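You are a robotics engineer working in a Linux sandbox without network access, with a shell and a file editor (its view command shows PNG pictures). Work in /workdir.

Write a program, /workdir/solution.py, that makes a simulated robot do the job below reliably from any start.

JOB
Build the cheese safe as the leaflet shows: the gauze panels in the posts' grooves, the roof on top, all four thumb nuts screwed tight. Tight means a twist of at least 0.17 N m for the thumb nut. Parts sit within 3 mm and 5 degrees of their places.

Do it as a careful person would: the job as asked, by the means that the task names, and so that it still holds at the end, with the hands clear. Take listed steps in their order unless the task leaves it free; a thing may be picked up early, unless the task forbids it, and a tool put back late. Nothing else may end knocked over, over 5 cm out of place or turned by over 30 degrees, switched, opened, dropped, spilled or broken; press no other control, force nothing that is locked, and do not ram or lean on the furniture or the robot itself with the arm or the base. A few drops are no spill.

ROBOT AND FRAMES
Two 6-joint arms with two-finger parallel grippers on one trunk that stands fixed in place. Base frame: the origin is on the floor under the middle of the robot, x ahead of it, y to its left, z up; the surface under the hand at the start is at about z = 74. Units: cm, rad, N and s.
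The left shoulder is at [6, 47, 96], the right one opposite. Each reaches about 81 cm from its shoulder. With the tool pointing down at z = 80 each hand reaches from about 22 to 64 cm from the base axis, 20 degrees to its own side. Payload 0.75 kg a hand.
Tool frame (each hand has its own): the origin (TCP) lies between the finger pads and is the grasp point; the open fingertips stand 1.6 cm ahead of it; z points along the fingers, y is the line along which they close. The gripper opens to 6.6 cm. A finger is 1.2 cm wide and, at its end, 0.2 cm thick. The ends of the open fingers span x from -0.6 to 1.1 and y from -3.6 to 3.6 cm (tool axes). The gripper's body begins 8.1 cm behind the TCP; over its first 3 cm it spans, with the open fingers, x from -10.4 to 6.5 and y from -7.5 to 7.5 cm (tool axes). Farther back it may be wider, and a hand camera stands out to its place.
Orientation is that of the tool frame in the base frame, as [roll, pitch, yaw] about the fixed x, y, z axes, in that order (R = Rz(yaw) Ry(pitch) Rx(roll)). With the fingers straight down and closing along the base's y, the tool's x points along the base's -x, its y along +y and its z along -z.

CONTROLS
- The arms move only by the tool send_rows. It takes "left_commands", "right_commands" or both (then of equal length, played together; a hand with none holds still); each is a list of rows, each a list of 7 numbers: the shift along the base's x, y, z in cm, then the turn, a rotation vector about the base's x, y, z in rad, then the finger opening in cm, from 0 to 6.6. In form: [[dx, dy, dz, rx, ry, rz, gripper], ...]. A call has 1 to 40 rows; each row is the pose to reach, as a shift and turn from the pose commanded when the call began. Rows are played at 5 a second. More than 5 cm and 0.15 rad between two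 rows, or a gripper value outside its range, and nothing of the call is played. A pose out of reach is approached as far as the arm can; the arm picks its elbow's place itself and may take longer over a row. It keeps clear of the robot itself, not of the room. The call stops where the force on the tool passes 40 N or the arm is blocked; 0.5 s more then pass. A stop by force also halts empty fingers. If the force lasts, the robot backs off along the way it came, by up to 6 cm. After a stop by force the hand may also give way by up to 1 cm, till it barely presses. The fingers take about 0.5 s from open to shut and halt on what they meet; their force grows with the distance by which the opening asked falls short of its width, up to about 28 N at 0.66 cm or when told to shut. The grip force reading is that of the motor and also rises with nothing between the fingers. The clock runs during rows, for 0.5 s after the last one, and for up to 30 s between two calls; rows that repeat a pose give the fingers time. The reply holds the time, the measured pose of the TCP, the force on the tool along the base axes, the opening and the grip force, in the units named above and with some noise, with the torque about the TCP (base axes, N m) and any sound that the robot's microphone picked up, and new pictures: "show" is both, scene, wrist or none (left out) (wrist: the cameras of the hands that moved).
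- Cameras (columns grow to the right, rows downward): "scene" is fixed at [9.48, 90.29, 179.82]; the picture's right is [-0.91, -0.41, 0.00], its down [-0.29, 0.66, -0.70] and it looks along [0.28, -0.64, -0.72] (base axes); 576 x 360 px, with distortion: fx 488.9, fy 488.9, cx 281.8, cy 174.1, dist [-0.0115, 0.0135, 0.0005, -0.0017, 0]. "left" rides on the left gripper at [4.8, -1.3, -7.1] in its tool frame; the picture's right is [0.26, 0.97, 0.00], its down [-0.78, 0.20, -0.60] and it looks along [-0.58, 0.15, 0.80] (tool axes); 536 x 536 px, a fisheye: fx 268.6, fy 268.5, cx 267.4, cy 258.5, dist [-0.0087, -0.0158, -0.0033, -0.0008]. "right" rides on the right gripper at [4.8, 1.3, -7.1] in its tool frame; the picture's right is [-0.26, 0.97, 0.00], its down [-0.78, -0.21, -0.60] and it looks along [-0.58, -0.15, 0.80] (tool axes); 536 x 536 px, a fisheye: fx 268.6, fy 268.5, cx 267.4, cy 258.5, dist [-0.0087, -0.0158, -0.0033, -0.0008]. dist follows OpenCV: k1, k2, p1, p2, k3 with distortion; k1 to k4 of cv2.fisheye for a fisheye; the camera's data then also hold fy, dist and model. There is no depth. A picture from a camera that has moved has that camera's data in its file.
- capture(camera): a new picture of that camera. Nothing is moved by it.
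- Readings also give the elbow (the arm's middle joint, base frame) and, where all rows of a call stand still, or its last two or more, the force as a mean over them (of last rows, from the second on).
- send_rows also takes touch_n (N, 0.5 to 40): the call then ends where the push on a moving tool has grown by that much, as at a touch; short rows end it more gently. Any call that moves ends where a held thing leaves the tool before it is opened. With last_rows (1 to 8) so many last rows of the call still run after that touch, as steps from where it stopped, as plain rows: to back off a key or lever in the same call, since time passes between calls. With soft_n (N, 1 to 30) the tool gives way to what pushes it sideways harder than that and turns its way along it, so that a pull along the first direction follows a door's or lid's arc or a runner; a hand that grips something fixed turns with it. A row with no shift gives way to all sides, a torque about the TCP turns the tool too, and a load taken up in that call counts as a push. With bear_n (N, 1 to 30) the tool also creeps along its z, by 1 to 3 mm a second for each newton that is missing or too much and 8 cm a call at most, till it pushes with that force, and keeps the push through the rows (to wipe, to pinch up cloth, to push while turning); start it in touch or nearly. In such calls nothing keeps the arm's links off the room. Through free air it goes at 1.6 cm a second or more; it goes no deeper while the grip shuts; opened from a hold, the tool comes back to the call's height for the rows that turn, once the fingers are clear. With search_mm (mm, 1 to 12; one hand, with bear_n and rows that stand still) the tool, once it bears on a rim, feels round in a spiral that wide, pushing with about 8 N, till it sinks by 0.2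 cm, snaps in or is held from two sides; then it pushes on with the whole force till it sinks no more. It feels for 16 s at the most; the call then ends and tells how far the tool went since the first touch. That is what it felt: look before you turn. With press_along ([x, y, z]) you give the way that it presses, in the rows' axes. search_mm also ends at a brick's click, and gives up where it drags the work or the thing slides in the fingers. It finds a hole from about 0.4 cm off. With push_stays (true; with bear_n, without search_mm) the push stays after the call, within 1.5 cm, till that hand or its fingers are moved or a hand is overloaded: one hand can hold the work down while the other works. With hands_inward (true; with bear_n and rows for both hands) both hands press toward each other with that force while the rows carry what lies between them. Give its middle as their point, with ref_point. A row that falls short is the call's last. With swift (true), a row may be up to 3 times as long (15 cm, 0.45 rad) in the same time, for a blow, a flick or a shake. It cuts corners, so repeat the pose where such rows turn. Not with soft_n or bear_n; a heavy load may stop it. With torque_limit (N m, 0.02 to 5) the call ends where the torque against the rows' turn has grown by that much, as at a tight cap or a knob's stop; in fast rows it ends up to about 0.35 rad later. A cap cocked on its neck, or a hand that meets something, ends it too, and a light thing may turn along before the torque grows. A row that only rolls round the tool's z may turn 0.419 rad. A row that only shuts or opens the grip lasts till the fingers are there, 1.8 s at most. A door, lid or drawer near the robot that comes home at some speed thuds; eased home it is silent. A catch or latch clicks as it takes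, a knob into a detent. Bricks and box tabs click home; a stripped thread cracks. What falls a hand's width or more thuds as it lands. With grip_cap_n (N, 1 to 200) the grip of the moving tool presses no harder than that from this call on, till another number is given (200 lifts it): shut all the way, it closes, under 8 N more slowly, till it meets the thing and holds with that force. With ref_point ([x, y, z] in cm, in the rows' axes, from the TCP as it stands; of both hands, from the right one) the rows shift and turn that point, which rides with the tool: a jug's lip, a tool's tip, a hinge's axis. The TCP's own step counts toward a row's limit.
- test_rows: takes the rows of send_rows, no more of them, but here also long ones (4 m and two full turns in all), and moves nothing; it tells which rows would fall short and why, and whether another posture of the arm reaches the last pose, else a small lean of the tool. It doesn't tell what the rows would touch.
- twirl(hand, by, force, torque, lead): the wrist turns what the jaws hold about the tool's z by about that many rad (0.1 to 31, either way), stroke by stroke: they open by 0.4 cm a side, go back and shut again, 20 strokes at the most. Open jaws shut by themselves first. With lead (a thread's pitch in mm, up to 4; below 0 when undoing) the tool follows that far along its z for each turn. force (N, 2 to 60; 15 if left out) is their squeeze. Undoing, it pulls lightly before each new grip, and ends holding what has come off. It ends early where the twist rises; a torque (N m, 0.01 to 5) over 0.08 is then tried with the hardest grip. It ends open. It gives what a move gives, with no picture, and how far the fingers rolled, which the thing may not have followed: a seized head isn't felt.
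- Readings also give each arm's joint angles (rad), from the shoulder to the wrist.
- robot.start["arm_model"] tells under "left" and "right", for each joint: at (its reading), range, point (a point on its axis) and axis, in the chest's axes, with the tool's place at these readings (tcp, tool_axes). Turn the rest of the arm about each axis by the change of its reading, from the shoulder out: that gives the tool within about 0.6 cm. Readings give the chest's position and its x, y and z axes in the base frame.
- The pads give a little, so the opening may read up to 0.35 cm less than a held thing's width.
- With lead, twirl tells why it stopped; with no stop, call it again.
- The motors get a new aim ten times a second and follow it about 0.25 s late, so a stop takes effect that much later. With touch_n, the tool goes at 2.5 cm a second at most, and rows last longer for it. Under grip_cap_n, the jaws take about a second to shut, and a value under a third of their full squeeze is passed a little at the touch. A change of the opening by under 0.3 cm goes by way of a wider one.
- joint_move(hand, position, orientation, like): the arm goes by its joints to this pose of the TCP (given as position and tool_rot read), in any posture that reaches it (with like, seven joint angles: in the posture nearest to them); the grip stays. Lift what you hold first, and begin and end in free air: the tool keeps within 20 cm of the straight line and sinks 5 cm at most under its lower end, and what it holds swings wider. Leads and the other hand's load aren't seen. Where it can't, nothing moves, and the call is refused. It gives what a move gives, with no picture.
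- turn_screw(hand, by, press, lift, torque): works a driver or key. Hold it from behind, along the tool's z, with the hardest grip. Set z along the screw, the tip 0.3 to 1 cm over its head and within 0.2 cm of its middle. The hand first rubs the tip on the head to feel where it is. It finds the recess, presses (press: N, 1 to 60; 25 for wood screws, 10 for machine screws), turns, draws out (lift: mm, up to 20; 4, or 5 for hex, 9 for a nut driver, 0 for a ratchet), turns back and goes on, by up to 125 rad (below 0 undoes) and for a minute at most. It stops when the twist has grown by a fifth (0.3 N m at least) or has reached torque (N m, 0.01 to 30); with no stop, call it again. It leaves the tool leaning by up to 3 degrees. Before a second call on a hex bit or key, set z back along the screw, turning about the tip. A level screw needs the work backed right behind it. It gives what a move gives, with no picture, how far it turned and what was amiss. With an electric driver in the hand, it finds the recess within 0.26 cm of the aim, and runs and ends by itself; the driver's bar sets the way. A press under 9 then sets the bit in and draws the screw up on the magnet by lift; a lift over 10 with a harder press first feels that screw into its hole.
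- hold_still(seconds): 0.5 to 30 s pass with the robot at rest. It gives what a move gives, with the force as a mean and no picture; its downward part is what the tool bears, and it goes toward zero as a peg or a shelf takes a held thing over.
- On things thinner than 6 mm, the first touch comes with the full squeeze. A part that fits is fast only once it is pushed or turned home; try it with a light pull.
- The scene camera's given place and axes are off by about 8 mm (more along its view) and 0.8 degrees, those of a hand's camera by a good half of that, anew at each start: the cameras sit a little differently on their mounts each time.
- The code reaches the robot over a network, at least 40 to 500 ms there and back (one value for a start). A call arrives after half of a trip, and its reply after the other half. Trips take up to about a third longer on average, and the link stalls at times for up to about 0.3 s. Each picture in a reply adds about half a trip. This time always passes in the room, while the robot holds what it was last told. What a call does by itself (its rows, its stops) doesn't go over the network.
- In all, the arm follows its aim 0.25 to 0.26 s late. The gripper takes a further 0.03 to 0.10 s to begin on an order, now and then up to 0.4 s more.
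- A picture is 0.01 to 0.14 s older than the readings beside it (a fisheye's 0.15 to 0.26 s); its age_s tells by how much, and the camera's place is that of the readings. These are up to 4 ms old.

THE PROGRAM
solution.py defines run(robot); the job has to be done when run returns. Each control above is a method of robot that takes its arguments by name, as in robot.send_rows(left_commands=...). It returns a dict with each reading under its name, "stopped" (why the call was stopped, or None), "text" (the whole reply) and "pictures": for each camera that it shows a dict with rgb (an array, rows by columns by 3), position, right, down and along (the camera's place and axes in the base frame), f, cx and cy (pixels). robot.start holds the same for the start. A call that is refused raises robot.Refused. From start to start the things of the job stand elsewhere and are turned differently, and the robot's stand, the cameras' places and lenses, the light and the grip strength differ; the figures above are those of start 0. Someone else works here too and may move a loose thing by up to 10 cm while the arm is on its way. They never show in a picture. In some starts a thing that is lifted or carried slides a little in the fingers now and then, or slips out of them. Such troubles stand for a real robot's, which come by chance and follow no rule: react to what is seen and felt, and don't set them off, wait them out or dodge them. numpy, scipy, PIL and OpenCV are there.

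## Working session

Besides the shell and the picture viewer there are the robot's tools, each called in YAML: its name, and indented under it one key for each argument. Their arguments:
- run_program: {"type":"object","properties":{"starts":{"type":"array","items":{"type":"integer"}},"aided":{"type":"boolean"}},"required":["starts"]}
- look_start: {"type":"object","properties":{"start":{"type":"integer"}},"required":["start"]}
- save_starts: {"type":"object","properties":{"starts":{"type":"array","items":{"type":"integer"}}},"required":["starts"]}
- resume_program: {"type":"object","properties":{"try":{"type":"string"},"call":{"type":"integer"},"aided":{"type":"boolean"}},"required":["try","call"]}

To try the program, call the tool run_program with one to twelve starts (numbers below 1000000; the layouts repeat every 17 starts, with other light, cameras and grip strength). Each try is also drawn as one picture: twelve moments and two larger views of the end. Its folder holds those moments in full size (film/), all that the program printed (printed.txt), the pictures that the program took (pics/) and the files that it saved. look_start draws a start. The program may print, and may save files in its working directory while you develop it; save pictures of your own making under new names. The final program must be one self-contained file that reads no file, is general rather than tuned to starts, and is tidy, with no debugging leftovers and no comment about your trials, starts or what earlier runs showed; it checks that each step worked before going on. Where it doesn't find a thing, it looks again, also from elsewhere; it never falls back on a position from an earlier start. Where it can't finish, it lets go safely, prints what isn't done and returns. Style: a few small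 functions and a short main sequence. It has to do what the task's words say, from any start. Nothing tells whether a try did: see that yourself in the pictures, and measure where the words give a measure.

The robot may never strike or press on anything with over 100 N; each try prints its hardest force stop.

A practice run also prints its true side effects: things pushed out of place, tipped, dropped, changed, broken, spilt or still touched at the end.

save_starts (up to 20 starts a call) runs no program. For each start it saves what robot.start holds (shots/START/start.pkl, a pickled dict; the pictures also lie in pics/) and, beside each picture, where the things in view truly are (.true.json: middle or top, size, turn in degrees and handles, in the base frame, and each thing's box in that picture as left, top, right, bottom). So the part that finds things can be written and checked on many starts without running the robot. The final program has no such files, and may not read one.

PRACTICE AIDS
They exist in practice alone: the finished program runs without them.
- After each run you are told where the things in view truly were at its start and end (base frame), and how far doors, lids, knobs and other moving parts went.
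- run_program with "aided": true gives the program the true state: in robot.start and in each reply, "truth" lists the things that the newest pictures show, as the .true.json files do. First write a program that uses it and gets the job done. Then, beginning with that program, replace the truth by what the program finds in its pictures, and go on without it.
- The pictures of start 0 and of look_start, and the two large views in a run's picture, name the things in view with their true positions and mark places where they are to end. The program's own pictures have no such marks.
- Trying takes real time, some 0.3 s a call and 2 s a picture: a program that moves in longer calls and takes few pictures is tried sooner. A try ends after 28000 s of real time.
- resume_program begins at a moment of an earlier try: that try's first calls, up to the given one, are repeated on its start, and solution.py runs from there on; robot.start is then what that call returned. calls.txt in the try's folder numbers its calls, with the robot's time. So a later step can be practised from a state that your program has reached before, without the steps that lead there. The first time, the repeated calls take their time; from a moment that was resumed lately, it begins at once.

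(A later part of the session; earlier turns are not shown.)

```bash
cd /workdir; sed -n 620,1130p solution.py
```

```text
    if not nut.belief.keep_best(trial, zip(AT_STUD), 0.5):
        return False
    nut.seat = stud if nut.off(stud) < 0.7 and not nut.leans() else Seat(stud.parent, nut.state)
    return True


def follow(view, body):
    """Fit a thing that may have been moved: where it was, or else near there or all round if that is clearly better."""
    def there():
        return fit(view, body.family())

    def near():
        body.doubt(ASTRAY)
        return there()

    def around():
        return find_nut(view, body, np.r_[body.T[:2, 3], TABLE_Z], 14) if body.name == 'nut' else search(view, body, 14)

    saved = body.belief.save()
    best, state = 0.3, saved
    for attempt, handicap in ((there, 0), (near, 0.15), (around, 0.18)):
        score = attempt() - handicap if best < 0.75 else 0
        if score > best:
            best, state = score, body.belief.save()
        body.belief.restore(saved)
    body.belief.restore(state)
    return state is not saved


# ---------------------------------------------------------------- one arm

MOUNT = dict(left=(4.78, -1.26, -7.03, -0.5441, -0.4185, 1.264), right=(4.83, 1.25, -7.01, -0.4485, -0.5822, 1.7588))
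SWAY = sigmas(0.06, 0.06, 0.002, 0.002)
OPEN, REACH, EASY_REACH = 6.6, 59.3, 57.5


class Failure(Exception):
    """A step did not work."""


class Slipped(Failure):
    """The part has left the fingers."""


class Misfit(Failure):
    """The held part does not go into its place."""


def row_length(a, b):
    """The step between two poses, as a share of the longest row."""
    step = untwist(inv(a) @ b)
    return max(np.linalg.norm(step[:3]) / 4.8, np.linalg.norm(step[3:]) / 0.146, 1e-4)


def between(a, b, count):
    return [a @ twist(untwist(inv(a) @ b) * (k + 1) / count) for k in range(count)]


class Arm:
    """Moves the true tool, as calibrated by the pictures, and makes up for the friction in the joints."""

    def __init__(self, robot, belief, hand):
        self.robot, self.hand, self.opening, self.held, self.stopped = robot, hand, OPEN, None, None
        self.joints = Joints(belief, hand)
        self.tool = Frame(belief, np.eye(4), self.joints, SWAY)
        self.camera = Frame(belief, twist(MOUNT[hand]), self.tool, sigmas(0.4, 0.4, 0.012, 0.012))
        self.fingers = [Body(belief, 'finger', finger_shape(s), parent=self.tool) for s in (-1, 1)]
        self.read(robot.start)
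        self.aim, self.samples = self.neutral(), 0

    def read(self, reply):
        q = ik(self.hand, read_tool(reply, self.hand))
        keep = np.exp(-np.linalg.norm(q - self.joints.q) / 0.4)
        self.tool.state = twist(keep * untwist(self.tool.state))
        self.tool.doubt(SWAY * np.sqrt(1 - keep ** 2), keep)
        self.joints.q, self.reply, self.gap = q, reply, reply[self.hand + '_finger_gap']
        self.roll = SIDE[self.hand] * q[5]
        for side, finger in zip((-1, 1), self.fingers):
            finger.state = pose((0, side * self.gap / 2, 0))

    def neutral(self):
        """The command that keeps the arm where it is without a push."""
        return fk(self.hand, self.joints.q + np.mean(self.play(self.joints.q), 0))

    def ease(self):
        self.send(between(self.aim, self.neutral(), 2 + int(row_length(self.aim, self.neutral()))))

    def angles(self, T):
        return ik(self.hand, T @ inv(self.tool.state)) - self.joints.state

    def wrist(self, T):
        return T[:3, 3] - HAND * T[:3, 2] - shoulder(self.hand)

    def bend(self, T):
        """How far the wrist is bent forward. When it comes straight, it flips over."""
        q = self.angles(T)
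        return q[4] * (abs(q[3]) < 1.7)

    def strain(self, T):
        """Near zero for an easy pose; over 100 for one past the reach or a joint's end, or too near the robot's stand."""
        stretch = np.linalg.norm(self.wrist(T))
        if stretch > REACH:
            return 100 + stretch
        q = self.angles(T)
        room = min((q - LOW).min(), (HIGH - q).min())
        stand = (T[2, 3] < 86.5) * (19.8 + 3.2 * abs(T[0, 1]) + 7 * T[0, 2] + 0.5 * (85 - T[2, 3]) - T[0, 3])
        joints = 10 * max(0, 0.3 - room) + 40 * max(0, q[2] - 2.6) + 30 * max(0, 0.4 - q[4]) + 0.2 * abs(q[5])
        return max(0, stretch - 55.5) ** 2 + 6 * max(0, stand) ** 2 + joints + 100 * (room < 0.06 or self.bend(T) < 0.18)

    def nearest(self, T, reach=EASY_REACH):
        """The pose, drawn in toward the shoulder as far as the reach demands."""
        w = self.wrist(T)
        share = np.sqrt(max(reach ** 2 - w[2] ** 2, 1)) / np.hypot(*w[:2])
        return pose(np.r_[w[:2], 0] * min(0, share - 1)) @ T

    def play(self, q):
        """How far each joint's command leads the joint while it falls, and while it rises."""
        radius = np.hypot(*self.wrist(fk(self.hand, q))[:2])
        return 1e-3 * np.array([[-1.8, -4 - 0.85 * radius, -11.5, -1.9, -4, -2.8], [1.8, 4 - 0.2 * radius, 2.2, 1.9, 4, 2.8]])

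    def send(self, aims, opening=None, **options):
        openings = np.broadcast_to(self.opening if opening is None else opening, len(aims))
        rows = [[*(T[:3, 3] - self.aim[:3, 3]), *rotvec(T[:3, :3] @ self.aim[:3, :3].T), o] for T, o in zip(aims, openings)]
        self.aim, self.opening = aims[-1], openings[-1]
        self.read(self.robot.send_rows(**{self.hand + '_commands': np.array(rows).tolist()}, **options))
        self.stopped = self.reply['stopped'] or ('out of reach' if 'out of reach' in self.reply['text'] else None)
        if self.stopped:
            self.aim, self.samples = self.neutral(), 0
        if self.held and abs(self.gap - self.held.width) > 0.35:
            part, self.held = self.held, None
            raise Slipped('the %s slipped out of the fingers' % part.name)

    def paced(self, stops, speed):
        """Joint angles, row by row, that pass through the stops and start and end gently."""
        poses = [fk(self.hand, q) for q in stops]
        mark = np.cumsum([0] + [row_length(a, b) for a, b in zip(poses, poses[1:])])
        count = int(1.25 * mark[-1] / speed) + 4
        pace = np.minimum(np.minimum(np.arange(count), np.arange(count)[::-1]) + 0.5, 3.5)
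        return np.transpose([np.interp(np.cumsum(pace) / pace.sum(), mark / mark[-1], column) for column in stops.T])

    def course(self, goals):
        """Commands that lead the joints through the given angles, and the way each joint goes last."""
        q, lead, way, aims = self.joints.q, ik(self.hand, self.aim) - self.joints.q, np.zeros(6), [self.aim]
        for goal in goals:
            moves = np.abs(goal - q) > 3e-4
            way = np.where(moves, np.sign(goal - q), way)
            lead, q = np.where(way == 0, lead, np.where(way < 0, *self.play(goal))), np.where(moves, goal, q)
            aim = fk(self.hand, q + lead)
            aims += between(aims[-1], aim, int(row_length(aims[-1], aim)) + 1)
        return aims[1:], way

    def move(self, *poses, speed=1.0, opening=None, free=True, look=False, halts=False, **options):
        """Go through the poses. free: nothing is touched at the end, so the joints' lead can be taken as usual."""
        before = self.joints.q
        stops = np.array([before] + [np.clip(self.angles(T), LOW + 0.03, HIGH - 0.03) for T in poses])
        legs = [stops[k:k + 2] for k in range(len(poses))] if halts else [stops]
        aims, way = self.course(np.concatenate([self.paced(leg, speed) for leg in legs]))
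        aims += aims[-1:] * (1 + look)
        for first in range(0, len(aims), 40):
            last = first + 40 >= len(aims)
            self.send(aims[first:first + 40], opening, **options, **({'show': 'wrist'} if look and last else {}))
            if self.stopped:
                return False
        q = self.joints.q
        lead, usual = ik(self.hand, self.aim) - q, np.where(way < 0, *self.play(q))
        if free:
            self.samples += 1
            gain = max(1 / self.samples, 0.15) * (way != 0) * (np.abs(q - before) > 3e-3)
            self.aim = fk(self.hand, q + lead + gain * (usual - lead))
        return True

    def line(self, T):
        """Poses on the straight line from the tool to T."""
        return between(self.tool.T, T, 1 + int(2.5 * row_length(self.tool.T, T)))

    def column(self, T, z):
        """Poses from T up to the level z, as straight up as the reach allows."""
        reach, height = max(EASY_REACH, np.linalg.norm(self.wrist(T))), max(z - T[2, 3], 0)
        return [self.nearest(raised(T, h), reach) for h in np.linspace(0, height, 1 + int(np.ceil(height / 3)))]

    def bearing(self, T):
        """A pose as its place, its yaw from the arm's direction, and its lean."""
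        R = rot_z(-self.direction(T[:3, 3])) @ T[:3, :3]
        return np.r_[T[:3, 3], np.arctan2(-R[0, 1], R[1, 1]), -np.arcsin(R[2, 0])]

    def direction(self, point):
        return np.arctan2(*(point - shoulder(self.hand))[1::-1])

    def way(self, T, z):
        """Poses that lead up to the level z, across with the load kept level, and down to T."""
        up, back = self.column(self.tool.T, z), self.column(T, z)
        across = np.linspace(self.bearing(up[-1]), self.bearing(back[-1]), 9)[1:-1]
        return up[1:] + [self.nearest(pose(b[:3], down(self.direction(b[:3]) + b[3], b[4]))) for b in across] + back[::-1]

    def grip(self, opening, **options):
        self.send([self.aim] * 2, opening, **options)

    def view(self):
        """A picture from where the arm rests. The fingers' outline in it ties the camera to the tool."""
        if self.hand not in (self.reply.get('pictures') or {}) or self.reply is self.robot.start:
            self.send([self.aim], show='wrist')
        picture, self.reply = self.reply['pictures'][self.hand], dict(self.reply, pictures=None)
        if self.gap > 0.3:
            lock(View(picture, self.camera, darkest=45), self.fingers)
        return View(picture, self.camera)


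# ---------------------------------------------------------------- the bench and what stands on it

SEATED, SET_DOWN, NUDGED = sigmas(0.08, 0.05, 0.01, 0.015), sigmas(0.12, 0.02, 0.001, 0), sigmas(0.1, 0.003, 0, 0.01)
LOOKOUTS = (((38, 14, 105), -20, 0), ((52, 20, 104), 10, 15), ((38, 42, 104), -100, -5),
            ((56, 42, 103), -20, 15), ((30, 22, 104), -70, -5), ((42, 2, 103), -45, 25))


def grips(height, yaws, leans, back=0.0, up=0.0):
    return [pose((0, 0, height), down(np.radians(yaw), np.radians(lean))) @ pose((-back, 0, -up)) for yaw in yaws for lean in leans]


# For each kind of part: its grips, its width between the fingers, and in how many turns it looks the same.
HANDLING = dict(post=(grips(8.6, (0, 90, 180, 270), (0, 12, 24, 36), back=0.3), 2.3, 1),
                panel=(grips(9.1, [0], (0, 10, 20)), 0.5, 2),
                roof=(grips(2.9, [0], (0, 10, 20, 30, 40)), 1.8, 2),
                nut=(grips(0.85, [0], [0], up=0.98) + grips(0.85, [0], (15, 30, 40), back=0.3, up=1.1), 2.25, 12))


class Seat:
    """A pose for a part, on a parent body or in the room, and how deep the part goes in there."""

    def __init__(self, parent, state, depth=0.0):
        self.parent, self.state, self.depth = parent, state, depth

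    @property
    def T(self):
        return self.parent.T @ self.state if self.parent else self.state

    def turned(self, turn):
        return Seat(self.parent, self.state @ turn, self.depth)


class Part(Body):
    """A body that is handled, and the seat that it is in."""

    def __init__(self, belief, name, solids, seat=Seat(None, pose((0, 0, TABLE_Z)))):
        super().__init__(belief, name, solids, seat.state, seat.parent, SEATED)
        self.seat, (self.grips, self.width, self.turns) = seat, HANDLING[name]
        self.opening, self.turned, self.fell, self.inverted = self.width + 1.7, 0.0, False, False

    def loosen(self, shift, turn):
        """Allow for the part having slid and turned between the fingers."""
        self.doubt(np.array([shift, 0.02, shift, 0.005, turn, 0.005]), about=inv(self.state))

    def refit(self, view):
        """Find how far the held part has slid down and swung in the fingers."""
        def trial(drop, swing):
            self.state = pose(R=rot_y(swing)) @ inv(self.parent.T) @ raised(self.T, -drop)
            self.loosen(0.25, 0.06)
            return fit(view, [self])

        return self.belief.keep_best(trial, [(drop, swing) for drop in (0, 0.6, 1.2, 1.8) for swing in (-0.12, 0, 0.12)], 0.35)

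    def settle(self, seat, turn):
        """Take it that the part rests in a seat. A nut that has been turned over looks as it did before."""
        self.put(seat.T @ turn if turn[2, 2] > -0.5 else seat.T, seat.parent, SEATED if seat.depth else SET_DOWN)
        self.seat = seat

    def lose(self):
        """Forget where the part is."""
        self.seat = Seat(None, pose(np.r_[self.T[:2, 3], TABLE_Z]))
        self.state, self.parent, self.found = self.seat.state, None, False

    def off(self, seat):
        """How far it is beside the seat."""
        return abs(flat(self.T) - flat(seat.T))

    def leans(self):
        return 0.5 < self.T[2, 2] < 0.98

    def stands(self):
        """Whether it is a nut on its rim."""
        return self.T[2, 2] < 0.5 and self.name == 'nut'

    def facing(self):
        return np.arctan2(self.T[1, 2], self.T[0, 2])

    def height(self, seat):
        """How far the highest corner of its foot is from home in the seat."""
        return apply(self.T - seat.T, self.points[self.points[:, 2] < self.points[:, 2].min() + 0.02])[:, 2].max()


class Bench:
    """The arms, the things on the table, and a map of where the table shows bare."""

    def __init__(self, robot):
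        self.belief = belief = Belief()
        self.arms = [Arm(robot, belief, hand) for hand in SIDE]
        self.base = Body(belief, 'base', BASE, pose((0, 0, TABLE_Z + 2)))
        post_holder = Body(belief, 'post holder', POST_HOLDER, pose((0, 0, TABLE_Z + 2), rot_z(-PI / 2)))
        panel_holder = Body(belief, 'panel holder', PANEL_HOLDER, pose((0, 0, TABLE_Z + 2.2), rot_z(-PI / 2)))
        self.posts = [Part(belief, 'post', POST, Seat(post_holder, pose((x, 0, 0)), 1.3)) for x in POST_SLOTS]
        self.panels = [Part(belief, 'panel', panel_shape(n), Seat(panel_holder, pose((0, y, -1.7)), 1.7)) for y, n in PANEL_SLOTS]
        self.roof, self.nuts = Part(belief, 'roof', ROOF), [Part(belief, 'nut', NUT) for _ in range(4)]
        self.large, self.bare = [self.base, panel_holder, self.roof, post_holder], np.zeros(GRID.shape[:2])
        self.sockets = [Seat(self.base, pose(np.r_[CORNERS[k], 0], rot_z(k * PI / 2)), 1.3) for k in range(4)]
        self.grooves = [Seat(self.base, pose(np.r_[CORNERS[k] + CORNERS[k - 3], 0] / 2, rot_z(k * PI / 2)), POST_HEIGHT) for k in range(4)]
        self.crown = Seat(self.base, pose((0, 0, POST_HEIGHT)), STUD_HEIGHT)
        self.studs = [Seat(self.roof, pose(np.r_[corner, STUD_HEIGHT])) for corner in CORNERS]
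        self.stages = [Seat(self.roof, pose((x, y, ROOF_THICKNESS))) for x in (-3.5, 3.5) for y in (-5.5, 5.5)]

    def vacant(self, seats):
        """The seats that hold no part yet, the farthest from the left shoulder first."""
        taken = [b.seat for b in self.belief.frames if isinstance(b, Part)]
        return sorted((s for s in seats if s not in taken), key=lambda s: -np.linalg.norm(s.T[:3, 3] - shoulder('left')))

    def things(self, *but):
        return [b for b in self.belief.bodies() if b.name != 'finger' and b not in but]

    def top(self):
        """The level above all that stands on the table."""
        return max([TABLE_Z + 13.5] + [apply(b.T, b.points)[:, 2].max() for b in self.things() if b.root.parent is None])

    def look(self, arm, wanted=None):
        """Fit what is near to a new picture, and search it for the wanted thing if that is not in its place."""
        view = arm.view()
        arm.joints.doubt(np.full(6, 3e-4))
        self.roof.doubt(NUDGED * (self.roof.parent is self.base))
        for nut in self.nuts:
            nut.doubt(ROLLED / 2 * (nut is wanted and nut.stands()))
        for body in self.things():
            body.score = 0.0
        roots = [b for b in self.things() if b.root is b and np.linalg.norm((b.T - arm.tool.T)[:2, 3]) < 3 * b.points.max() + 8]
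        needed, shown = wanted and wanted.root, []
        for body in sorted(roots, key=lambda b: (b.name == 'nut', b is not needed)):
            body.doubt(NUDGED / 10)
            if follow(view, body) if body is needed else lock(view, body.family()) or body.parent and body.refit(view):
                shown.append(body)
        if wanted in self.nuts and needed is self.base and (wanted.score < (0.3 if wanted.stands() else 0.5) or wanted.leans()):
            self.find_on_roof(view, wanted)
        return view, shown

    def sees(self, arm, body):
        """Whether a new picture shows the thing that the body is part of, and the body itself if it is a nut."""
        return body.root in self.look(arm, body)[1] and (body not in self.nuts or body.score > 0.37)

    def find_on_roof(self, view, nut):
        """Find a nut at the stud where it was, or anywhere on the roof."""
        studs = [s for s in self.studs if nut.off(s) < 4 and (s is nut.seat or self.vacant([s]))]
        if any(find_at_stud(view, nut, stud) for stud in studs):
            return True
        if find_nut(view, nut, apply(self.roof.T, (0, 0, ROOF_THICKNESS)), 14):
            nut.put(nut.T, self.roof, SET_DOWN)
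            nut.seat = next((s for s in studs if nut.off(s) < 0.7), Seat(self.roof, nut.state))
            return True
        return False

    def missing(self):
        return [b for b in self.large + self.nuts if not b.found]

    def survey(self, least=0):
        """Look round with both hands from at least so many places, and from more as long as something is missing."""
        stops = [(arm, *lookout) for half in (LOOKOUTS[:3], LOOKOUTS[3:]) for arm in self.arms for lookout in half]
        for k, (arm, (x, y, z), yaw, lean) in enumerate(stops):
            if k < least or self.missing():
                side = -SIDE[arm.hand]
                self.travel(arm, pose((x, side * y, z), down(np.radians(side * yaw), np.radians(lean))), look=True)
                self.scan(arm)

    def scan(self, arm):
        view, shown = self.look(arm)
        for body in self.large:
            if not body.found:
                search(view, body, 200)
            elif not (body in shown or body.parent or lock(view, body.family(), 0.45)) and view.sees(view.pixel(body.T[:3, 3])):
                search(view, body, 14)
        for nut in [nut for nut in self.nuts if not nut.found]:
            if not (find_nut(view, nut, (40, 0, TABLE_Z), 200) or self.roof.parent and self.find_on_roof(view, nut)):
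                break
            for double in [n for n in self.nuts if n is not nut and n.found and not n.parent and n.off(nut) < 4]:
                if not (lock(view, [double], 0.45) and double.off(nut) > 2):
                    double.lose()
        f, seen = from_above(view, TABLE_Z, covered(view, self.belief.bodies()))
        self.bare += seen * np.where(could_be('table', f), 1, -1)

    def travel(self, arm, T, **options):
        """Take the hand to T over the top of everything, with the other hand out of the way."""
        for other in self.arms:
            if other is not arm:
                self.park(other)
        hang = -(apply(arm.held.T, arm.held.points) - arm.tool.T[:3, 3])[:, 2].min() if arm.held else 0
        for _ in range(2):
            if arm.move(*arm.way(T, self.top() + max(hang, 2) + 2.5), **options):
                return
            if arm.stopped != 'out of reach':
                break
        raise Failure('the %s arm was stopped on its way: %s' % (arm.hand, arm.stopped))

    def rise_over(self, arm, place):
        """Take the hand high up, to where its camera has a place in view."""
        lean = np.clip(np.hypot(*(place - shoulder(arm.hand))[:2]) / 50 - 1, 0, 0.5)
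        T = pose(np.r_[place[:2], self.top() + 13], arm.tool.T[:3, :3] if arm.held else down(arm.direction(place), lean))
        self.travel(arm, arm.nearest(T), look=True)

    def watch(self, worker, place):
        """The other hand, set to look at a place from its own side."""
        arm = next(other for other in self.arms if other is not worker)
        yaw = arm.direction(place)
        post = pose(np.r_[place[:2] - 21 * rot_z(yaw)[:2, 0], 102], down(yaw, 0.7))
        if np.linalg.norm((arm.tool.T - post)[:3, 3]) > 3:
            arm.move(*arm.way(post, 100), look=True)
        return arm

    def park(self, arm):
        rest = pose((27, -45 * SIDE[arm.hand], 101), down(0))
        if np.linalg.norm((arm.tool.T - rest)[:3, 3]) > 5:
            arm.move(*arm.way(rest, self.top() + 5))


# ---------------------------------------------------------------- choosing grips

def obstacles(bench, place, *but):
    """Points on the edges of the things round a place."""
    eye = place + (0, 0, 100)
    points = np.concatenate([np.r_[b.outline(eye, 0.02)[0], apply(b.T, b.points)] for b in bench.things(*but)])
    return points[np.linalg.norm(points - place, axis=1) < 24]


def clearance(T, opening, points):
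    """About how near the hand at T comes to the points."""
    x, y, z = apply(inv(T), points).T
    body = np.max([np.abs(x + 1.95) - 8.45, np.abs(y) - 7.5, z + 8.1], 0)
    camera = np.max([np.abs(x - 5) - 2, np.abs(y) - 3.5, z + 5.8], 0)
    fingers = np.max([np.abs(x - 0.2) - 1.1 + 0.3 * z, np.abs(y) - opening / 2 - 0.9 + 0.45 * z, z - 1.6], 0)
    return np.min([body, camera, fingers + 0.5], initial=9)


def effort(arm, T, lift, opening, points):
    """The cost of working at T and of lifting straight up from there; over 100 where it cannot be done."""
    cost = arm.strain(T)
    if cost < 100:
        room = clearance(T, opening, points)
        cost += arm.strain(raised(T, lift)) + 20 * (1 + T[2, 2]) + 100 * (room < 0.3) + 10 * max(0, 1.5 - room)
    return cost


def ways_to_hold(bench, part, T, depth, more=np.zeros((0, 3))):
    """For each arm and grip, the least effort of handling the part at T, and the turn of the part that gives it."""
    points = np.r_[obstacles(bench, T[:3, 3], part), more]
    turns = [pose(R=rot_z(2 * PI * k / part.turns)) for k in range(part.turns)]
    costs = np.array([[[effort(arm, T @ turn @ grip, depth + 1, part.opening, points) for turn in turns]
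                       for grip in part.grips] for arm in bench.arms])
    return costs.min(2), np.array(turns)[costs.argmin(2)]


def tipping_route(bench, nut, seats):
    """A leg as route gives it, on which the nut is tipped by a quarter turn: onto its rim, or from there onto its other face."""
    def ways(place, yaws, lean):
        poses, points = pose(place) @ grips(0, yaws, [lean], back=0.3, up=1.1), obstacles(bench, place, nut)
        return np.array([[effort(arm, T, 1, nut.opening, points) for T in poses] for arm in bench.arms]), poses

    stands, legs = nut.stands(), []
    yaws = np.degrees(nut.facing()) + np.arange(0, 360, 20)
    here, takes = ways(apply(nut.T, (0, 0, 0.35 if stands else 0.85)), yaws[::9] if stands else yaws, 47)
    here[:, 1:] += 40 * stands
    for seat in seats:
        place = apply(seat.T, (0, 0, 0.85 if stands else 1.2))
        there, gives = ways(place, yaws, -43)
        costs = np.maximum(there, ways(place, yaws, 0 if stands else 47)[0])[:, None] + here[..., None]
        a, t, g = np.unravel_index(costs.argmin(), costs.shape)
        legs.append((costs.min(), bench.arms[a], inv(nut.T) @ takes[t], seat, inv(seat.T) @ gives[g] @ inv(takes[t]) @ nut.T))
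    return min(legs, key=lambda leg: leg[0])


def route(bench, part, goals, stages=(), upright=False):
    """The cheapest way to a goal, with a new grip at a stage where needed: its cost, and the first leg's
    arm, grip on the part, seat, and grip on the seat."""
    def ways(seat):
        return ways_to_hold(bench, part, seat.T, seat.depth)

    if part.stands() or part.inverted and not part.leans():
        leg = tipping_route(bench, part, [*stages, *free_spots(bench, part, bench.base.T, 25)])
        if part.stands() or leg[0] < 100:
            return leg
    here, turn = ways_to_hold(bench, part, part.T, part.seat.depth)
    legs = [(seat, *ways(seat)) for seat in goals]
    for _, costs, _ in legs if upright else ():
        costs[:, 1:] += 100
    last = np.min([costs for _, costs, _ in legs], 0)
    if upright and (part.leans() or part.inverted):
        legs = []
    if not legs or (here + last).min() > 25:
        legs += [(seat, costs + 15 + (costs + last).min(), turns) for seat in stages for costs, turns in [ways(seat)]]
    seat, costs, turns = min(legs, key=lambda leg: (here + leg[1]).min())
    a, g = np.unravel_index((here + costs).argmin(), here.shape)
    return (here + costs).min(), bench.arms[a], turn[a, g] @ part.grips[g], seat, turns[a, g] @ inv(turn[a, g])


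# ---------------------------------------------------------------- picking and putting

# A panel's shift along its side, how far its first and its second end are outside their grooves, and its height.
LATCHING = ((-0.95, 0.3, 2.2, 1.5), (-0.95, 0.3, 2.2, -0.8), (0, 0.3, 2.1, -0.8), (0, -0.35, 1.9, -0.8), (1.0, 0.1, 1.9, -0.8),
            (1.0, 0, 0.3, -0.8), (0, 0, 0.3, -0.8), (0, -0.1, -0.4, -0.8), (0, 0.35, 0.35, -1.0), (0, 0, 0, -2.5))
# A stud has play in its hole and is hidden by the nut, so the nut dabs round the middle before it is pushed on there.
DABBING = [(0, 0, 3.6), (0, 0, 0.7)] + [(*spot, z) for spot in ((0.17, 0), (-0.08, 0.15), (-0.08, -0.15)) for z in (0.3, -0.45, 0.3)]
DABBING += [(0, 0, 0.3), (0, 0, -0.75)]
# A tenon has little play in its socket, so it circles as it comes down on the rim.
CIRCLING = [(0, 0, 1.6), (0, 0, 0.4)] + [(*0.22 * rot_z(k * PI / 2)[:2, 0], -0.1 - 0.07 * k) for k in range(8)] + [(0, 0, -0.9)]
PAST_THREAD, SPLAY = -0.42, 0.13
RETRIES = ((0, 0), (0, 0), (0, 0), (0.1, 0.1), (-0.1, -0.1), (0.1, -0.1), (-0.1, 0.1), (0, 0))


def look_over(bench, arm, body):
    """Find a body again from high above, or else from all round."""
```

```bash
cd /workdir; sed -n 1130,1655p solution.py
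```

```text
    """Find a body again from high above, or else from all round."""
    bench.rise_over(arm, body.T[:3, 3])
    if not bench.sees(arm, body):
        if body in bench.nuts:
            body.lose()
        body.root.found = False
        bench.survey()
    if not body.root.found:
        raise Failure('the %s is lost' % body.root.name)


def approach(bench, arm, body, grip, opening):
    """Hover over a grip and look. True if the body shows there; else it is looked for and False returned."""
    before = body.T @ grip
    bench.travel(arm, arm.column(before, before[2, 3] + 5)[-1], opening=opening, look=True)
    if bench.sees(arm, body) and apart(before, body.T @ grip, 5) < 1.6:
        return True
    look_over(bench, arm, body)
    return False


def lift(arm, part, T):
    """Lift a part that is in the fingers at T clear of its seat."""
    part.seat = Seat(part.parent, part.state, part.seat.depth)
    part.put(T, arm.tool, sigmas(0.15, 0.1, 0.02, 0.03))
    arm.held = part
    arm.move(*arm.line(raised(arm.tool.T, part.seat.depth + 1)), speed=0.4)


def pick(bench, arm, part, grip):
    """Grip a part. False if it is not in the fingers then."""
    if not approach(bench, arm, part, grip, part.opening) or part.seat in bench.studs:
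        return False
    arm.move(*arm.line(part.T @ grip), speed=0.5)
    arm.grip(0)
    part.root.doubt(NUDGED)
    if abs(arm.gap - part.width) > 0.25:
        arm.grip(part.opening)
        look_over(bench, arm, part)
        return False
    shift = untwist(inv(arm.tool.T) @ part.T @ grip) * (1, 0, 1, 0, 1, 0)
    lift(arm, part, arm.tool.T @ twist(shift) @ inv(grip))
    return True


def entry(bench, part, seat):
    """Poses in the seat's frame that lead a part in. A panel sinks between the posts at a slant; then each end in turn
    tips its post back a little and sweeps across it, so that the groove drops over the edge."""
    if seat in bench.studs:
        return [pose(place) for place in DABBING]
    if part in bench.posts:
        return [raised(pose(place), seat.depth) for place in CIRCLING]
    if seat not in bench.grooves:
        return [pose((0, 0, seat.depth + z)) for z in (1.6, 0.7, -0.9 if seat.depth else -0.15)]
    return [pose((x, -(first + second) / 2, seat.depth + z), rot_z((second - first) / np.ptp(part.points[:, 0])))
            for x, first, second, z in LATCHING]


def post_lean(bench, arm, groove):
    """How far the tops of the posts beside a panel are out of place, as the other hand sees them; a poor fit counts too."""
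    posts = sorted(bench.posts, key=lambda post: abs(flat(post.T) - flat(groove.T)))[:2]
    for post in posts:
        post.doubt(sigmas(0, 0, 0.05, 0.02))
    bench.look(bench.watch(arm, groove.T[:3, 3]), bench.base)
    lean = max(np.hypot(*apply(inv(p.seat.T) @ p.T, (0, 0, POST_HEIGHT))[:2]) + 2 * max(0.38 - p.score, 0) for p in posts)
    for post in posts:
        post.put(post.seat.T, bench.base, SEATED)
    return lean


def lower(bench, arm, seat, turn):
    """Line the held part up over its seat, see that it enters, and push it home."""
    part, steps, on_stud, home = arm.held, entry(bench, arm.held, seat), seat in bench.studs, seat.turned(turn)

    def goal(step):
        T = seat.T @ step @ turn @ inv(part.state) @ pose((SPLAY * on_stud, 0, 0))
        if arm.bend(T) < 0.1:
            raise Misfit('the %s has swung too far in the fingers' % part.name)
        return T

    def observe(slid, turned, in_doubt=False):
        part.loosen(slid, turned)
        shown = bench.look(arm, seat.parent)[1]
        if part is bench.roof:
            part.loosen(0.1 * in_doubt, 0.05 * in_doubt)
            shown += bench.look(bench.watch(arm, seat.T[:3, 3]), seat.parent)[1]
        return not seat.parent or seat.parent.root in shown

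    def sinks(path, speed, halts=False):
        arm.move(*map(goal, path), speed=speed, free=False, look=True, halts=halts)
        observe(0.05, 0.06)
        return part.height(home) < max(path[-1][2, 3] + 0.55, 0.35) and part.off(home) < (0.45 if on_stud else 1)

    def enters(shift, doubt):
        path = [shift @ step for step in steps]
        if seat in bench.grooves:
            return sinks(path, 0.4, True) and post_lean(bench, arm, seat) < doubt
        return sinks(path, 0.15, on_stud or part in bench.posts) and (not on_stud or part.height(home) > PAST_THREAD)

    for attempt, (x, y) in enumerate(RETRIES[:2] if on_stud and part.fell else RETRIES):
        if part.off(seat) > 3:
            bench.travel(arm, arm.nearest(goal(steps[0]), REACH - 0.5), look=True)
        else:
            arm.move(raised(arm.tool.T, (seat.T @ steps[0] - part.T)[2, 3]), goal(steps[0]), speed=0.5, look=True, halts=True)
        if not observe(0.25, 0.04, attempt > 0) and not attempt:
            look_over(bench, arm, seat.parent)
        elif part.off(seat) < 3:
            if enters(pose((x, y, 0)), 0.27 + 0.08 * attempt):
                if not seat.depth or sinks([pose((0, 0, z)) for z in np.linspace(steps[-1][2, 3], -0.35, 5)[1:]], 0.35):
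                    return
            steps = [step for step in steps if not on_stud or step[2, 3] < 1]
        if seat.parent:
            seat.parent.root.doubt(NUDGED)
    raise Misfit('the %s does not go into its place' % part.name)


def draw_back(bench, arm, part):
    """Rise from a part that has been let go of, and tell whether it shows."""
    part.root.doubt(NUDGED)
    for _ in range(2):
        arm.move(*arm.column(arm.tool.T, arm.tool.T[2, 3] + 6), speed=0.6, look=True)
        bench.look(arm, part)
        if part.score > (0.4 if part.seat in bench.studs + bench.grooves else 0.17):
            return True
    return False


def release(bench, arm, seat, turn):
    """Let go of the held part in its seat, and see that it is there."""
    part, arm.held = arm.held, None
    arm.grip(part.opening)
    part.settle(seat, turn)
    if not draw_back(bench, arm, part):
        raise Slipped('the %s is not where it was put' % part.name)


def goes_in(bench, arm, seat, turn):
    """Lower the held part into its seat. If it will not go, put it back for a new grip and give False."""
    try:
        lower(bench, arm, seat, turn)
        return True
    except Misfit:
        lower(bench, arm, arm.held.seat, np.eye(4))
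        release(bench, arm, arm.held.seat, np.eye(4))
        return False


def retrieve(bench, arm, part, seats):
    """Find a part that has fallen: at one of the seats, or lying about."""
    part.lose()
    part.fell, part.inverted = True, False
    bench.rise_over(arm, part.T[:3, 3])
    arm.grip(OPEN)
    view = bench.look(arm)[0]
    for seat in [seat for seat in seats if part.off(seat) < 4 and seat not in bench.studs]:
        part.put(raised(seat.T, min(seat.depth / 2, 0.8)), seat.parent, sigmas(0.5, 0.7, 0.05, 0.06) if seat.depth else ASTRAY)
        if lock(view, [part], 0.45) and (seat.depth or part.off(seat) < 0.9):
            part.seat = seat
            return
        part.lose()
    bench.scan(arm)
    bench.survey()
    if not part.found:
        raise Failure('the %s fell and cannot be found' % part.name)


def bring(bench, part, goals, stages=(), upright=False, finish=release):
    """Move a part to one of the goals, and finish there. A nut takes its thread only one way up, which does not show:
    one that fell and then does not stay on its stud is turned over."""
    for _ in range(20 if upright else 9):
        cost, arm, grip, seat, turn = route(bench, part, goals, stages, upright)
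        try:
            if cost > 100:
                look_over(bench, arm, part)
            elif pick(bench, arm, part, grip):
                part.inverted = part.fell if seat in bench.studs else part.inverted and turn[2, 2] > 0.5
                if goes_in(bench, arm, seat, turn):
                    (finish if seat in goals else release)(bench, arm, seat, turn)
                    if part.seat in goals:
                        return
        except Slipped:
            retrieve(bench, arm, part, (part.seat, seat.turned(turn) if seat.depth else seat))
        if part.seat in bench.studs:
            return
    raise Failure('the %s %s' % (part.name, 'cannot be reached' if cost > 100 else 'could not be moved'))


# ---------------------------------------------------------------- sliding the base to where the arms can build on it

WALL_OPENING, WALL_PRIED, DRAG_RADIUS = 2.5, 1.7, 7.3


def cells(places):
    """The map's cells at places given as x + iy."""
    return tuple(np.clip(np.round((part - GRID[0, 0, k]) / CELL).astype(int), 0, GRID.shape[k] - 1)
                 for k, part in enumerate((places.real, places.imag)))


def room_round(bodies):
    """For each cell, about how far it is from the bodies."""
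    points = np.dstack([GRID, np.full(GRID.shape[:2], TABLE_Z + 0.4)])
    return np.min([b.gap(points) for b in bodies], 0)


def front_edge(bench):
    """Where the table begins, but never close to the robot's stand."""
    x, band = GRID[:, 0, 0], bench.bare[:, np.abs(GRID[0, :, 1] - 5) < 35]
    beyond = (x < 40) & (8 * (band > 0).sum(1) < (band < 0).sum(1))
    return np.max(x[beyond] + CELL, initial=21)


def overreach(hand, place, z, along=0, lean=0.0):
    """The cost of the stretch for work at a place, with the tool leaning either way along a line."""
    radius = np.min([abs(place + s * along * HAND * np.sin(lean) - complex(*shoulder(hand)[:2])) for s in (-1, 1)], 0)
    stretch = np.hypot(radius, z + HAND * np.cos(lean) - shoulder(hand)[2])
    return np.maximum(stretch - 55, 0) ** 2 + 30 * np.maximum(stretch - 58, 0) ** 2


def from_base(points, place, turn):
    """How far points lie from the base if it stands at that place and turn."""
    p = (points - place) / turn
    return np.hypot(np.maximum(abs(p.real) - 10.7, 0), np.maximum(abs(p.imag) - 8.7, 0))


def choose_site(bench):
    """The best pose for the base that it can be slid to, what is gained by that, and the nuts that are in the way."""
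    start, yaw = flat(bench.base.T), heading(bench.base.T)
    x, y, angle = np.reshape(np.meshgrid(np.arange(-24, 9), np.arange(-15, 25), np.radians(np.arange(-90, 91, 10))), (3, -1, 1))
    place, turn = start + x + 1j * y, np.exp(1j * (yaw + angle))
    corners = CORNERS @ (1, 1j)
    sides = np.roll(corners, -1) - corners
    studs = np.min([overreach(hand, place + turn * corners, 90.5) for hand in SIDE], 0)
    panels = overreach('left', place + turn * (corners + sides / 2), 96.5, turn * sides / abs(sides), 0.2)
    roof = np.min([overreach('right', place, 91.5, turn, lean) + 25 * lean for lean in (0.35, 0.52, 0.7)], 0)
    edge = front_edge(bench)
    cost = (3 * studs + panels).sum(1) + roof[:, 0] + np.maximum(edge + 3.5 - (place + turn * corners).real.min(1), 0) ** 2 / 2
    cost += 0.05 * np.hypot(x, y)[:, 0] + abs(angle[:, 0])
    rim = (corners[:, None] + sides[:, None] * np.arange(8) / 8).ravel()
    rim = rim.real * 10.7 / 8.5 + 1j * rim.imag * 8.7 / 6.5
    room, outer = room_round(bench.large[1:]), (start + np.exp(1j * yaw) * rim).real.max()
    nuts = [nut for nut in bench.nuts if nut.found]
    in_way = np.zeros((len(place), len(nuts)), bool)
    for share in np.linspace(0.3, 1, 8):
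        at, by = start + share * (place - start), np.exp(1j * (yaw + share ** 2 * angle))
        least = room[cells(at + by * rim)].min(1)
        cost += 3 * np.maximum(1 + share - least, 0) ** 2 + 100 * (least < 0.1) + np.maximum((at + by * rim).real.max(1) - outer, 0) ** 2 / 2
        cost += 300 * np.maximum(edge + 0.1 - (at + by * corners).real.min(1), 0) ** 2
        in_way |= from_base(np.array([flat(nut.T) for nut in nuts]), at, by) < (2 if share < 1 else 4.5)
    best = (cost + 6 * in_way.sum(1)).argmin()
    stay = (abs(x) + abs(y) + abs(angle)).argmin()
    site = pose((place[best, 0].real, place[best, 0].imag, bench.base.T[2, 3]), rot_z(yaw + angle[best, 0]))
    return site, cost[stay] - cost[best], [nut for nut, near in zip(nuts, in_way[best]) if near]


def free_spots(bench, near, site, count=15):
    """Seats on bare table, clear of the things and of the base's site, nearest first."""
    places = GRID @ (1, 1j)
    free = cv2.erode((bench.bare > 0).astype(np.uint8), np.ones((13, 13))) & (room_round(bench.large) > 5) & (room_round(bench.nuts) > 5)
    free &= (from_base(places, flat(site), np.exp(1j * heading(site))) > 11) & (places.real > front_edge(bench) + 6)
    spots = sorted(places[::10, ::10][free[::10, ::10] > 0], key=lambda p: abs(p - flat(near.T)))
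    return [Seat(None, pose((p.real, p.imag, TABLE_Z))) for p in spots[:count]]


def on_way(start, end, share):
    """A pose on the base's way: it moves off first and turns later."""
    return pose(start[:3, 3] + share * (end - start)[:3, 3], rot_z(heading(start) + share ** 2 * heading(end @ inv(start))))


def leverage(start, end, place):
    """The torque that a hand at a place on the base needs for a step, as a lever on the base's friction."""
    x, y, *_, angle = untwist(inv(start) @ end)
    return abs(DRAG_RADIUS ** 2 * angle - place[0] * y + place[1] * x) / np.linalg.norm((x, y, DRAG_RADIUS * angle))


def wall_grip(bench, site):
    """The arm and the grip on the thin wall beside a socket that get the base farthest on its way, and how far."""
    shares, options = np.linspace(0, 1, 13), []
    stops, points = [on_way(bench.base.T, site, share) for share in shares], obstacles(bench, bench.base.T[:3, 3], bench.base)
    for corner, out in ((corner, np.sign(corner) * axis) for corner in CORNERS for axis in np.eye(2)):
        for grip in grips(0, np.degrees(np.arctan2(out[1], out[0])) + np.array([-90, 90]), (0, 10), back=0.26, up=0.77):
            grip = pose(np.r_[corner + 1.52 * out, 0]) @ grip
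            prying = np.cumsum([max(leverage(a, b, grip[:3, 3]) - 7, 0) ** 2 / 12 for a, b in zip(stops, stops[1:])])
            for arm in bench.arms:
                costs = prying + np.maximum.accumulate([effort(arm, T @ grip, 1.5, WALL_OPENING, points) for T in stops])[1:]
                costs += 100 * np.cumsum(np.abs(np.diff([arm.angles(T @ grip)[5] for T in stops])) > 2)
                options += [(cost + 80 * (1 - share), arm, grip, T) for cost, share, T in zip(costs[2:], shares[3:], stops[3:])]
    cost, arm, grip, end = min(options, key=lambda option: option[0])
    if cost > 100:
        raise Failure('the base cannot be reached')
    return arm, grip, end


def drag(bench, arm, end):
    """Lead the pinched base to a pose, leg by leg, for as long as it is seen to follow the hand."""
    base, goal = bench.base, raised(arm.tool.T, 0.15)
    for stop in [on_way(base.T, end, share) for share in np.linspace(0, 1, 2 + int(apart(base.T, end, 14) / 5))[1:]] + [end] * 2:
        start, hold = base.T, inv(base.T) @ arm.tool.T
        poses = [T @ inv(start) @ goal for T in between(start, stop, 4)]
        if apart(start, end, 14) < 0.8 or arm.strain(poses[-1]) > 100 or arm.gap > WALL_PRIED:
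            return
        goal = poses[-1]
        arm.move(*poses, speed=0.5, free=False, look=True)
        T = arm.tool.T @ inv(hold)
        base.put(pose(np.r_[T[:2, 3], start[2, 3]], rot_z(heading(T))), None, ASTRAY / 2)
        base.doubt(sigmas(0, 0, 0, 0.07), about=hold)
        if not bench.sees(arm, base) or arm.stopped or apart(arm.tool.T, goal, 0) > 1.2:
            return


def slide(bench, site):
    """Pinch the base at a socket and slide it toward the site."""
    base = bench.base
    arm, grip, end = wall_grip(bench, site)
    if not approach(bench, arm, base, grip, WALL_OPENING):
        return
    arm.move(*arm.line(raised(base.T @ grip, 1.5)), base.T @ grip, speed=0.3, free=False)
    if (arm.tool.T - base.T @ grip)[2, 3] < 0.35:
        arm.grip(0)
        drag(bench, arm, end)
        arm.ease()
        arm.grip(WALL_OPENING)
        base.doubt(ASTRAY)
    arm.move(*arm.line(raised(arm.tool.T, 2)), speed=0.6)
    look_over(bench, arm, base)


def hemmed_in(bench, nut, site):
    """Whether the finished safe would keep the hands from a nut."""
    safe = apply(site, np.mgrid[-10.7:10.7:12j, -8.7:8.7:10j, 0:11:7j].reshape(3, -1).T)
    return ways_to_hold(bench, nut, nut.T, 0, safe)[0].min() > ways_to_hold(bench, nut, nut.T, 0)[0].min() + 30


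def place_base(bench):
    """Slide the base within reach if it is not, and take the nuts out of its way."""
    worth = 4
    for _ in range(12):
        site, gain, in_way = choose_site(bench)
        if gain <= worth:
            site, in_way = bench.base.T, []
        in_way += [nut for nut in bench.nuts if nut.found and hemmed_in(bench, nut, site)]
        if in_way:
            bring(bench, in_way[0], free_spots(bench, in_way[0], site))
        elif gain > worth:
            slide(bench, site)
            worth *= 2
        else:
            return
    raise Failure('the base could not be brought within reach')


# ---------------------------------------------------------------- the leaflet's steps

ROLL, WELL_ON, FREE_RUN, PITCH, OFF_CENTRE = 2.85, 14, 32.7, 0.1, pose((-0.15, 0, 0))
TIGHT, WRIST_FRICTION, SEATING, FULL_TWIST = 0.17, 0.12, 0.2, 0.41


def find_parts(bench):
    bench.survey(6)
    if any(not body.found for body in bench.large):
        raise Failure('some things are not to be seen: ' + ', '.join(body.name for body in bench.missing()))


def set_posts(bench):
    for socket in bench.vacant(bench.sockets):
        stages = [s.turned(pose(R=rot_z(k * PI / 2))) for s in bench.vacant(bench.sockets) if s is not socket for k in range(4)]
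        post = min((p for p in bench.posts if p.seat not in bench.sockets), key=lambda p: route(bench, p, [socket], stages[-4:])[0])
        bring(bench, post, [socket], stages)


def set_panels(bench):
    for groove in bench.vacant(bench.grooves):
        long = abs(groove.state[1, 3]) > 1
        bring(bench, next(p for p in bench.panels if p.seat not in bench.grooves and (p.points.max(0)[0] > 7) == long), [groove])


def set_roof(bench):
    if bench.vacant([bench.crown]):
        bring(bench, bench.roof, [bench.crown])


def rolled(start, angle):
    """Commands that only roll the hand, clockwise as seen from above for a positive angle."""
    return [start @ pose(R=rot_z(a)) for a in np.linspace(0, angle, int(abs(angle) / 0.41) + 2)]


def stroke(arm, nut, angle):
    """Turn the gripped nut on, with a light push if it is far, and give the torque that this takes at the end."""
    before, push = arm.roll, np.interp(nut.turned, (0, WELL_ON + 3), (0.8, 0.25))
    aims = rolled(raised(arm.neutral(), -push), angle) if angle > 0.4 else [arm.aim @ pose(R=rot_z(angle))] * 2
    arm.send(aims)
    nut.turned += arm.roll - before
    return arm.reply[arm.hand + '_wrist_torque'][2]


def regrip(arm, nut, T, roll):
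    """Open, come back to the pose T with the hand at another roll, and shut with the nut toward the middle of the pads."""
    q = np.r_[arm.angles(T)[:5], arm.joints.q[5]]
    aims = [arm.neutral()] * 3 + rolled(fk(arm.hand, q + np.mean(arm.play(q), 0)), roll - arm.roll)
    aims += [aims[-1] @ OFF_CENTRE] * 2
    arm.send(aims, [0] + [nut.opening] * (len(aims) - 2) + [0])


def turn_on(arm, nut):
    """Turn the nut as far as one grip goes: fast while it must run free, then step by step. Gives the torque it bore."""
    torques, borne = [0.0], 0.0
    while borne < FULL_TWIST and arm.roll < ROLL - 0.15 and len(torques) < 40:
        if torques[-1] < borne - 0.07 > 0.15 or sum(t > SEATING for t in torques) > 9 or abs(arm.gap - nut.width) > 0.3:
            break
        angle = 0.07 if max(torques) > SEATING else max(min(FREE_RUN - nut.turned, ROLL - arm.roll), 0.15)
        torques.append(stroke(arm, nut, angle))
        borne = max(borne, np.mean(torques[-2:]))
    return borne


def screw_down(arm, nut, T, limit):
    """Screw a nut down till it bears well over the twist asked for, or has turned past a limit. Where the pads slip
    on its knurls, they grip anew a little farther on. Gives the highest torque that was read."""
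    level, seated = T[2, 3], []
    for _ in range(14):
        borne = turn_on(arm, nut)
        seated += [borne] if borne > SEATING else []
        if borne >= FULL_TWIST or len(seated) == 4 or nut.turned > limit or abs(arm.gap - nut.width) > 0.3:
            break
        regrip(arm, nut, T, arm.roll + 0.3 if borne > SEATING and arm.roll < ROLL - 1 else -ROLL)
        T = raised(T, 0.6 * (level - arm.tool.T[2, 3]))
    return max(seated, default=0)


def start_nut(bench, arm, seat, turn):
    """Turn the nut that has been set on its stud into the thread."""
    arm.held.turned = 0.0
    stroke(arm, arm.held, ROLL - arm.roll)
    release(bench, arm, seat, raised(turn, -0.1))


def take_off(bench, arm, nut):
    """Lift the gripped nut, which has not taken the thread, off its stud and lay it down."""
    a, nut.inverted, nut.fell = bench.arms.index(arm), nut.fell, True
    ways = [(seat, *ways_to_hold(bench, nut, seat.T, 0)) for seat in bench.stages + free_spots(bench, nut, bench.base.T, 25)]
    seat, _, turns = min(ways, key=lambda way: way[1][a, 0])
    try:
        lift(arm, nut, arm.tool.T @ inv(OFF_CENTRE) @ inv(nut.grips[0]))
        lower(bench, arm, seat, turns[a, 0])
        release(bench, arm, seat, turns[a, 0])
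    except Slipped:
        retrieve(bench, arm, nut, [])


def work_nut(bench, stud, tight):
    """Screw the nut on a stud part of the way down, or tight, and give the twist that it bore."""
    nut = next(nut for nut in bench.nuts if nut.seat is stud)
    costs, turns = ways_to_hold(bench, nut, nut.T, 0)
    a = costs[:, 0].argmin()
    arm, grip = bench.arms[a], turns[a, 0] @ nut.grips[0]
    if not approach(bench, arm, nut, grip, nut.opening) or nut.seat is not stud:
        return 0.0
    T = pose(np.r_[nut.T[:2, 3], bench.crown.T[2, 3] + ROOF_THICKNESS + 1.9], (nut.T @ grip)[:3, :3])
    arm.move(*arm.line(T @ OFF_CENTRE), speed=0.5)
    arm.grip(0)
    borne = screw_down(arm, nut, T, max(nut.turned, FREE_RUN) + 6 if tight else WELL_ON) - WRIST_FRICTION
    if abs(arm.gap - nut.width) > 0.3 and borne <= TIGHT:
        arm.grip(nut.opening)
        retrieve(bench, arm, nut, [])
    elif borne < 0 and nut.turned > FREE_RUN + 13:
        take_off(bench, arm, nut)
    else:
        nut.put(raised(stud.T, max(-0.05 - nut.turned * PITCH / 2 / PI, ROOF_THICKNESS - STUD_HEIGHT)), bench.roof, SET_DOWN)
        arm.grip(nut.opening)
        draw_back(bench, arm, nut)
    return borne


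def start_nuts(bench):
    """Set a nut on each bare stud and turn it well on."""
    bench.survey()
    if bench.missing():
        raise Failure('a thumb nut is not to be seen')
    for _ in range(9):
        if not bench.vacant(bench.studs):
            return
        stud = bench.vacant(bench.studs)[0]
        nut = min((n for n in bench.nuts if n.seat not in bench.studs), key=lambda n: n.off(stud))
        bring(bench, nut, [stud], bench.stages, upright=True, finish=start_nut)
        work_nut(bench, nut.seat, tight=False)
    raise Failure('a thumb nut does not stay on its stud')


def set_nuts(bench):
    """Start all four nuts, then tighten them crosswise."""
    for stud in bench.studs[::2] + bench.studs[1::2]:
        for margin in (0.08, 0.06, 0.03, 0, 0, 0, 0):
            start_nuts(bench)
            borne = work_nut(bench, stud, tight=True)
            if borne > TIGHT + margin:
                print('A thumb nut is tight, with a twist of about %.2f N m.' % borne)
                break
        else:
            raise Failure('a thumb nut does not come tight')


def let_go(bench):
    """Put back what a hand still holds, or else set it down where it is, and take both hands away."""
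    for arm in sorted(bench.arms, key=lambda arm: not arm.held):
        try:
            if arm.held:
                lower(bench, arm, arm.held.seat, np.eye(4))
        except Failure:
            if arm.held:
                arm.move(*arm.line(raised(arm.tool.T, TABLE_Z - arm.held.T[2, 3])), speed=0.3, free=False, touch_n=15)
        if arm.held or arm.opening < 2:
            arm.held = None
            arm.grip(4)
        bench.park(arm)


def run(robot):
    bench = Bench(robot)
    steps = [('finding the parts', find_parts), ('placing the base', place_base), ('the posts', set_posts), ('the panels', set_panels),
             ('the roof', set_roof), ('the thumb nuts', set_nuts)]
    try:
        while steps:
            steps[0][1](bench)
            steps.pop(0)
    except (Failure, robot.Refused) as reason:
        print('Stopped, as %s. Not done: %s.' % (reason, ', '.join(name for name, _ in steps)))
    let_go(bench)
```

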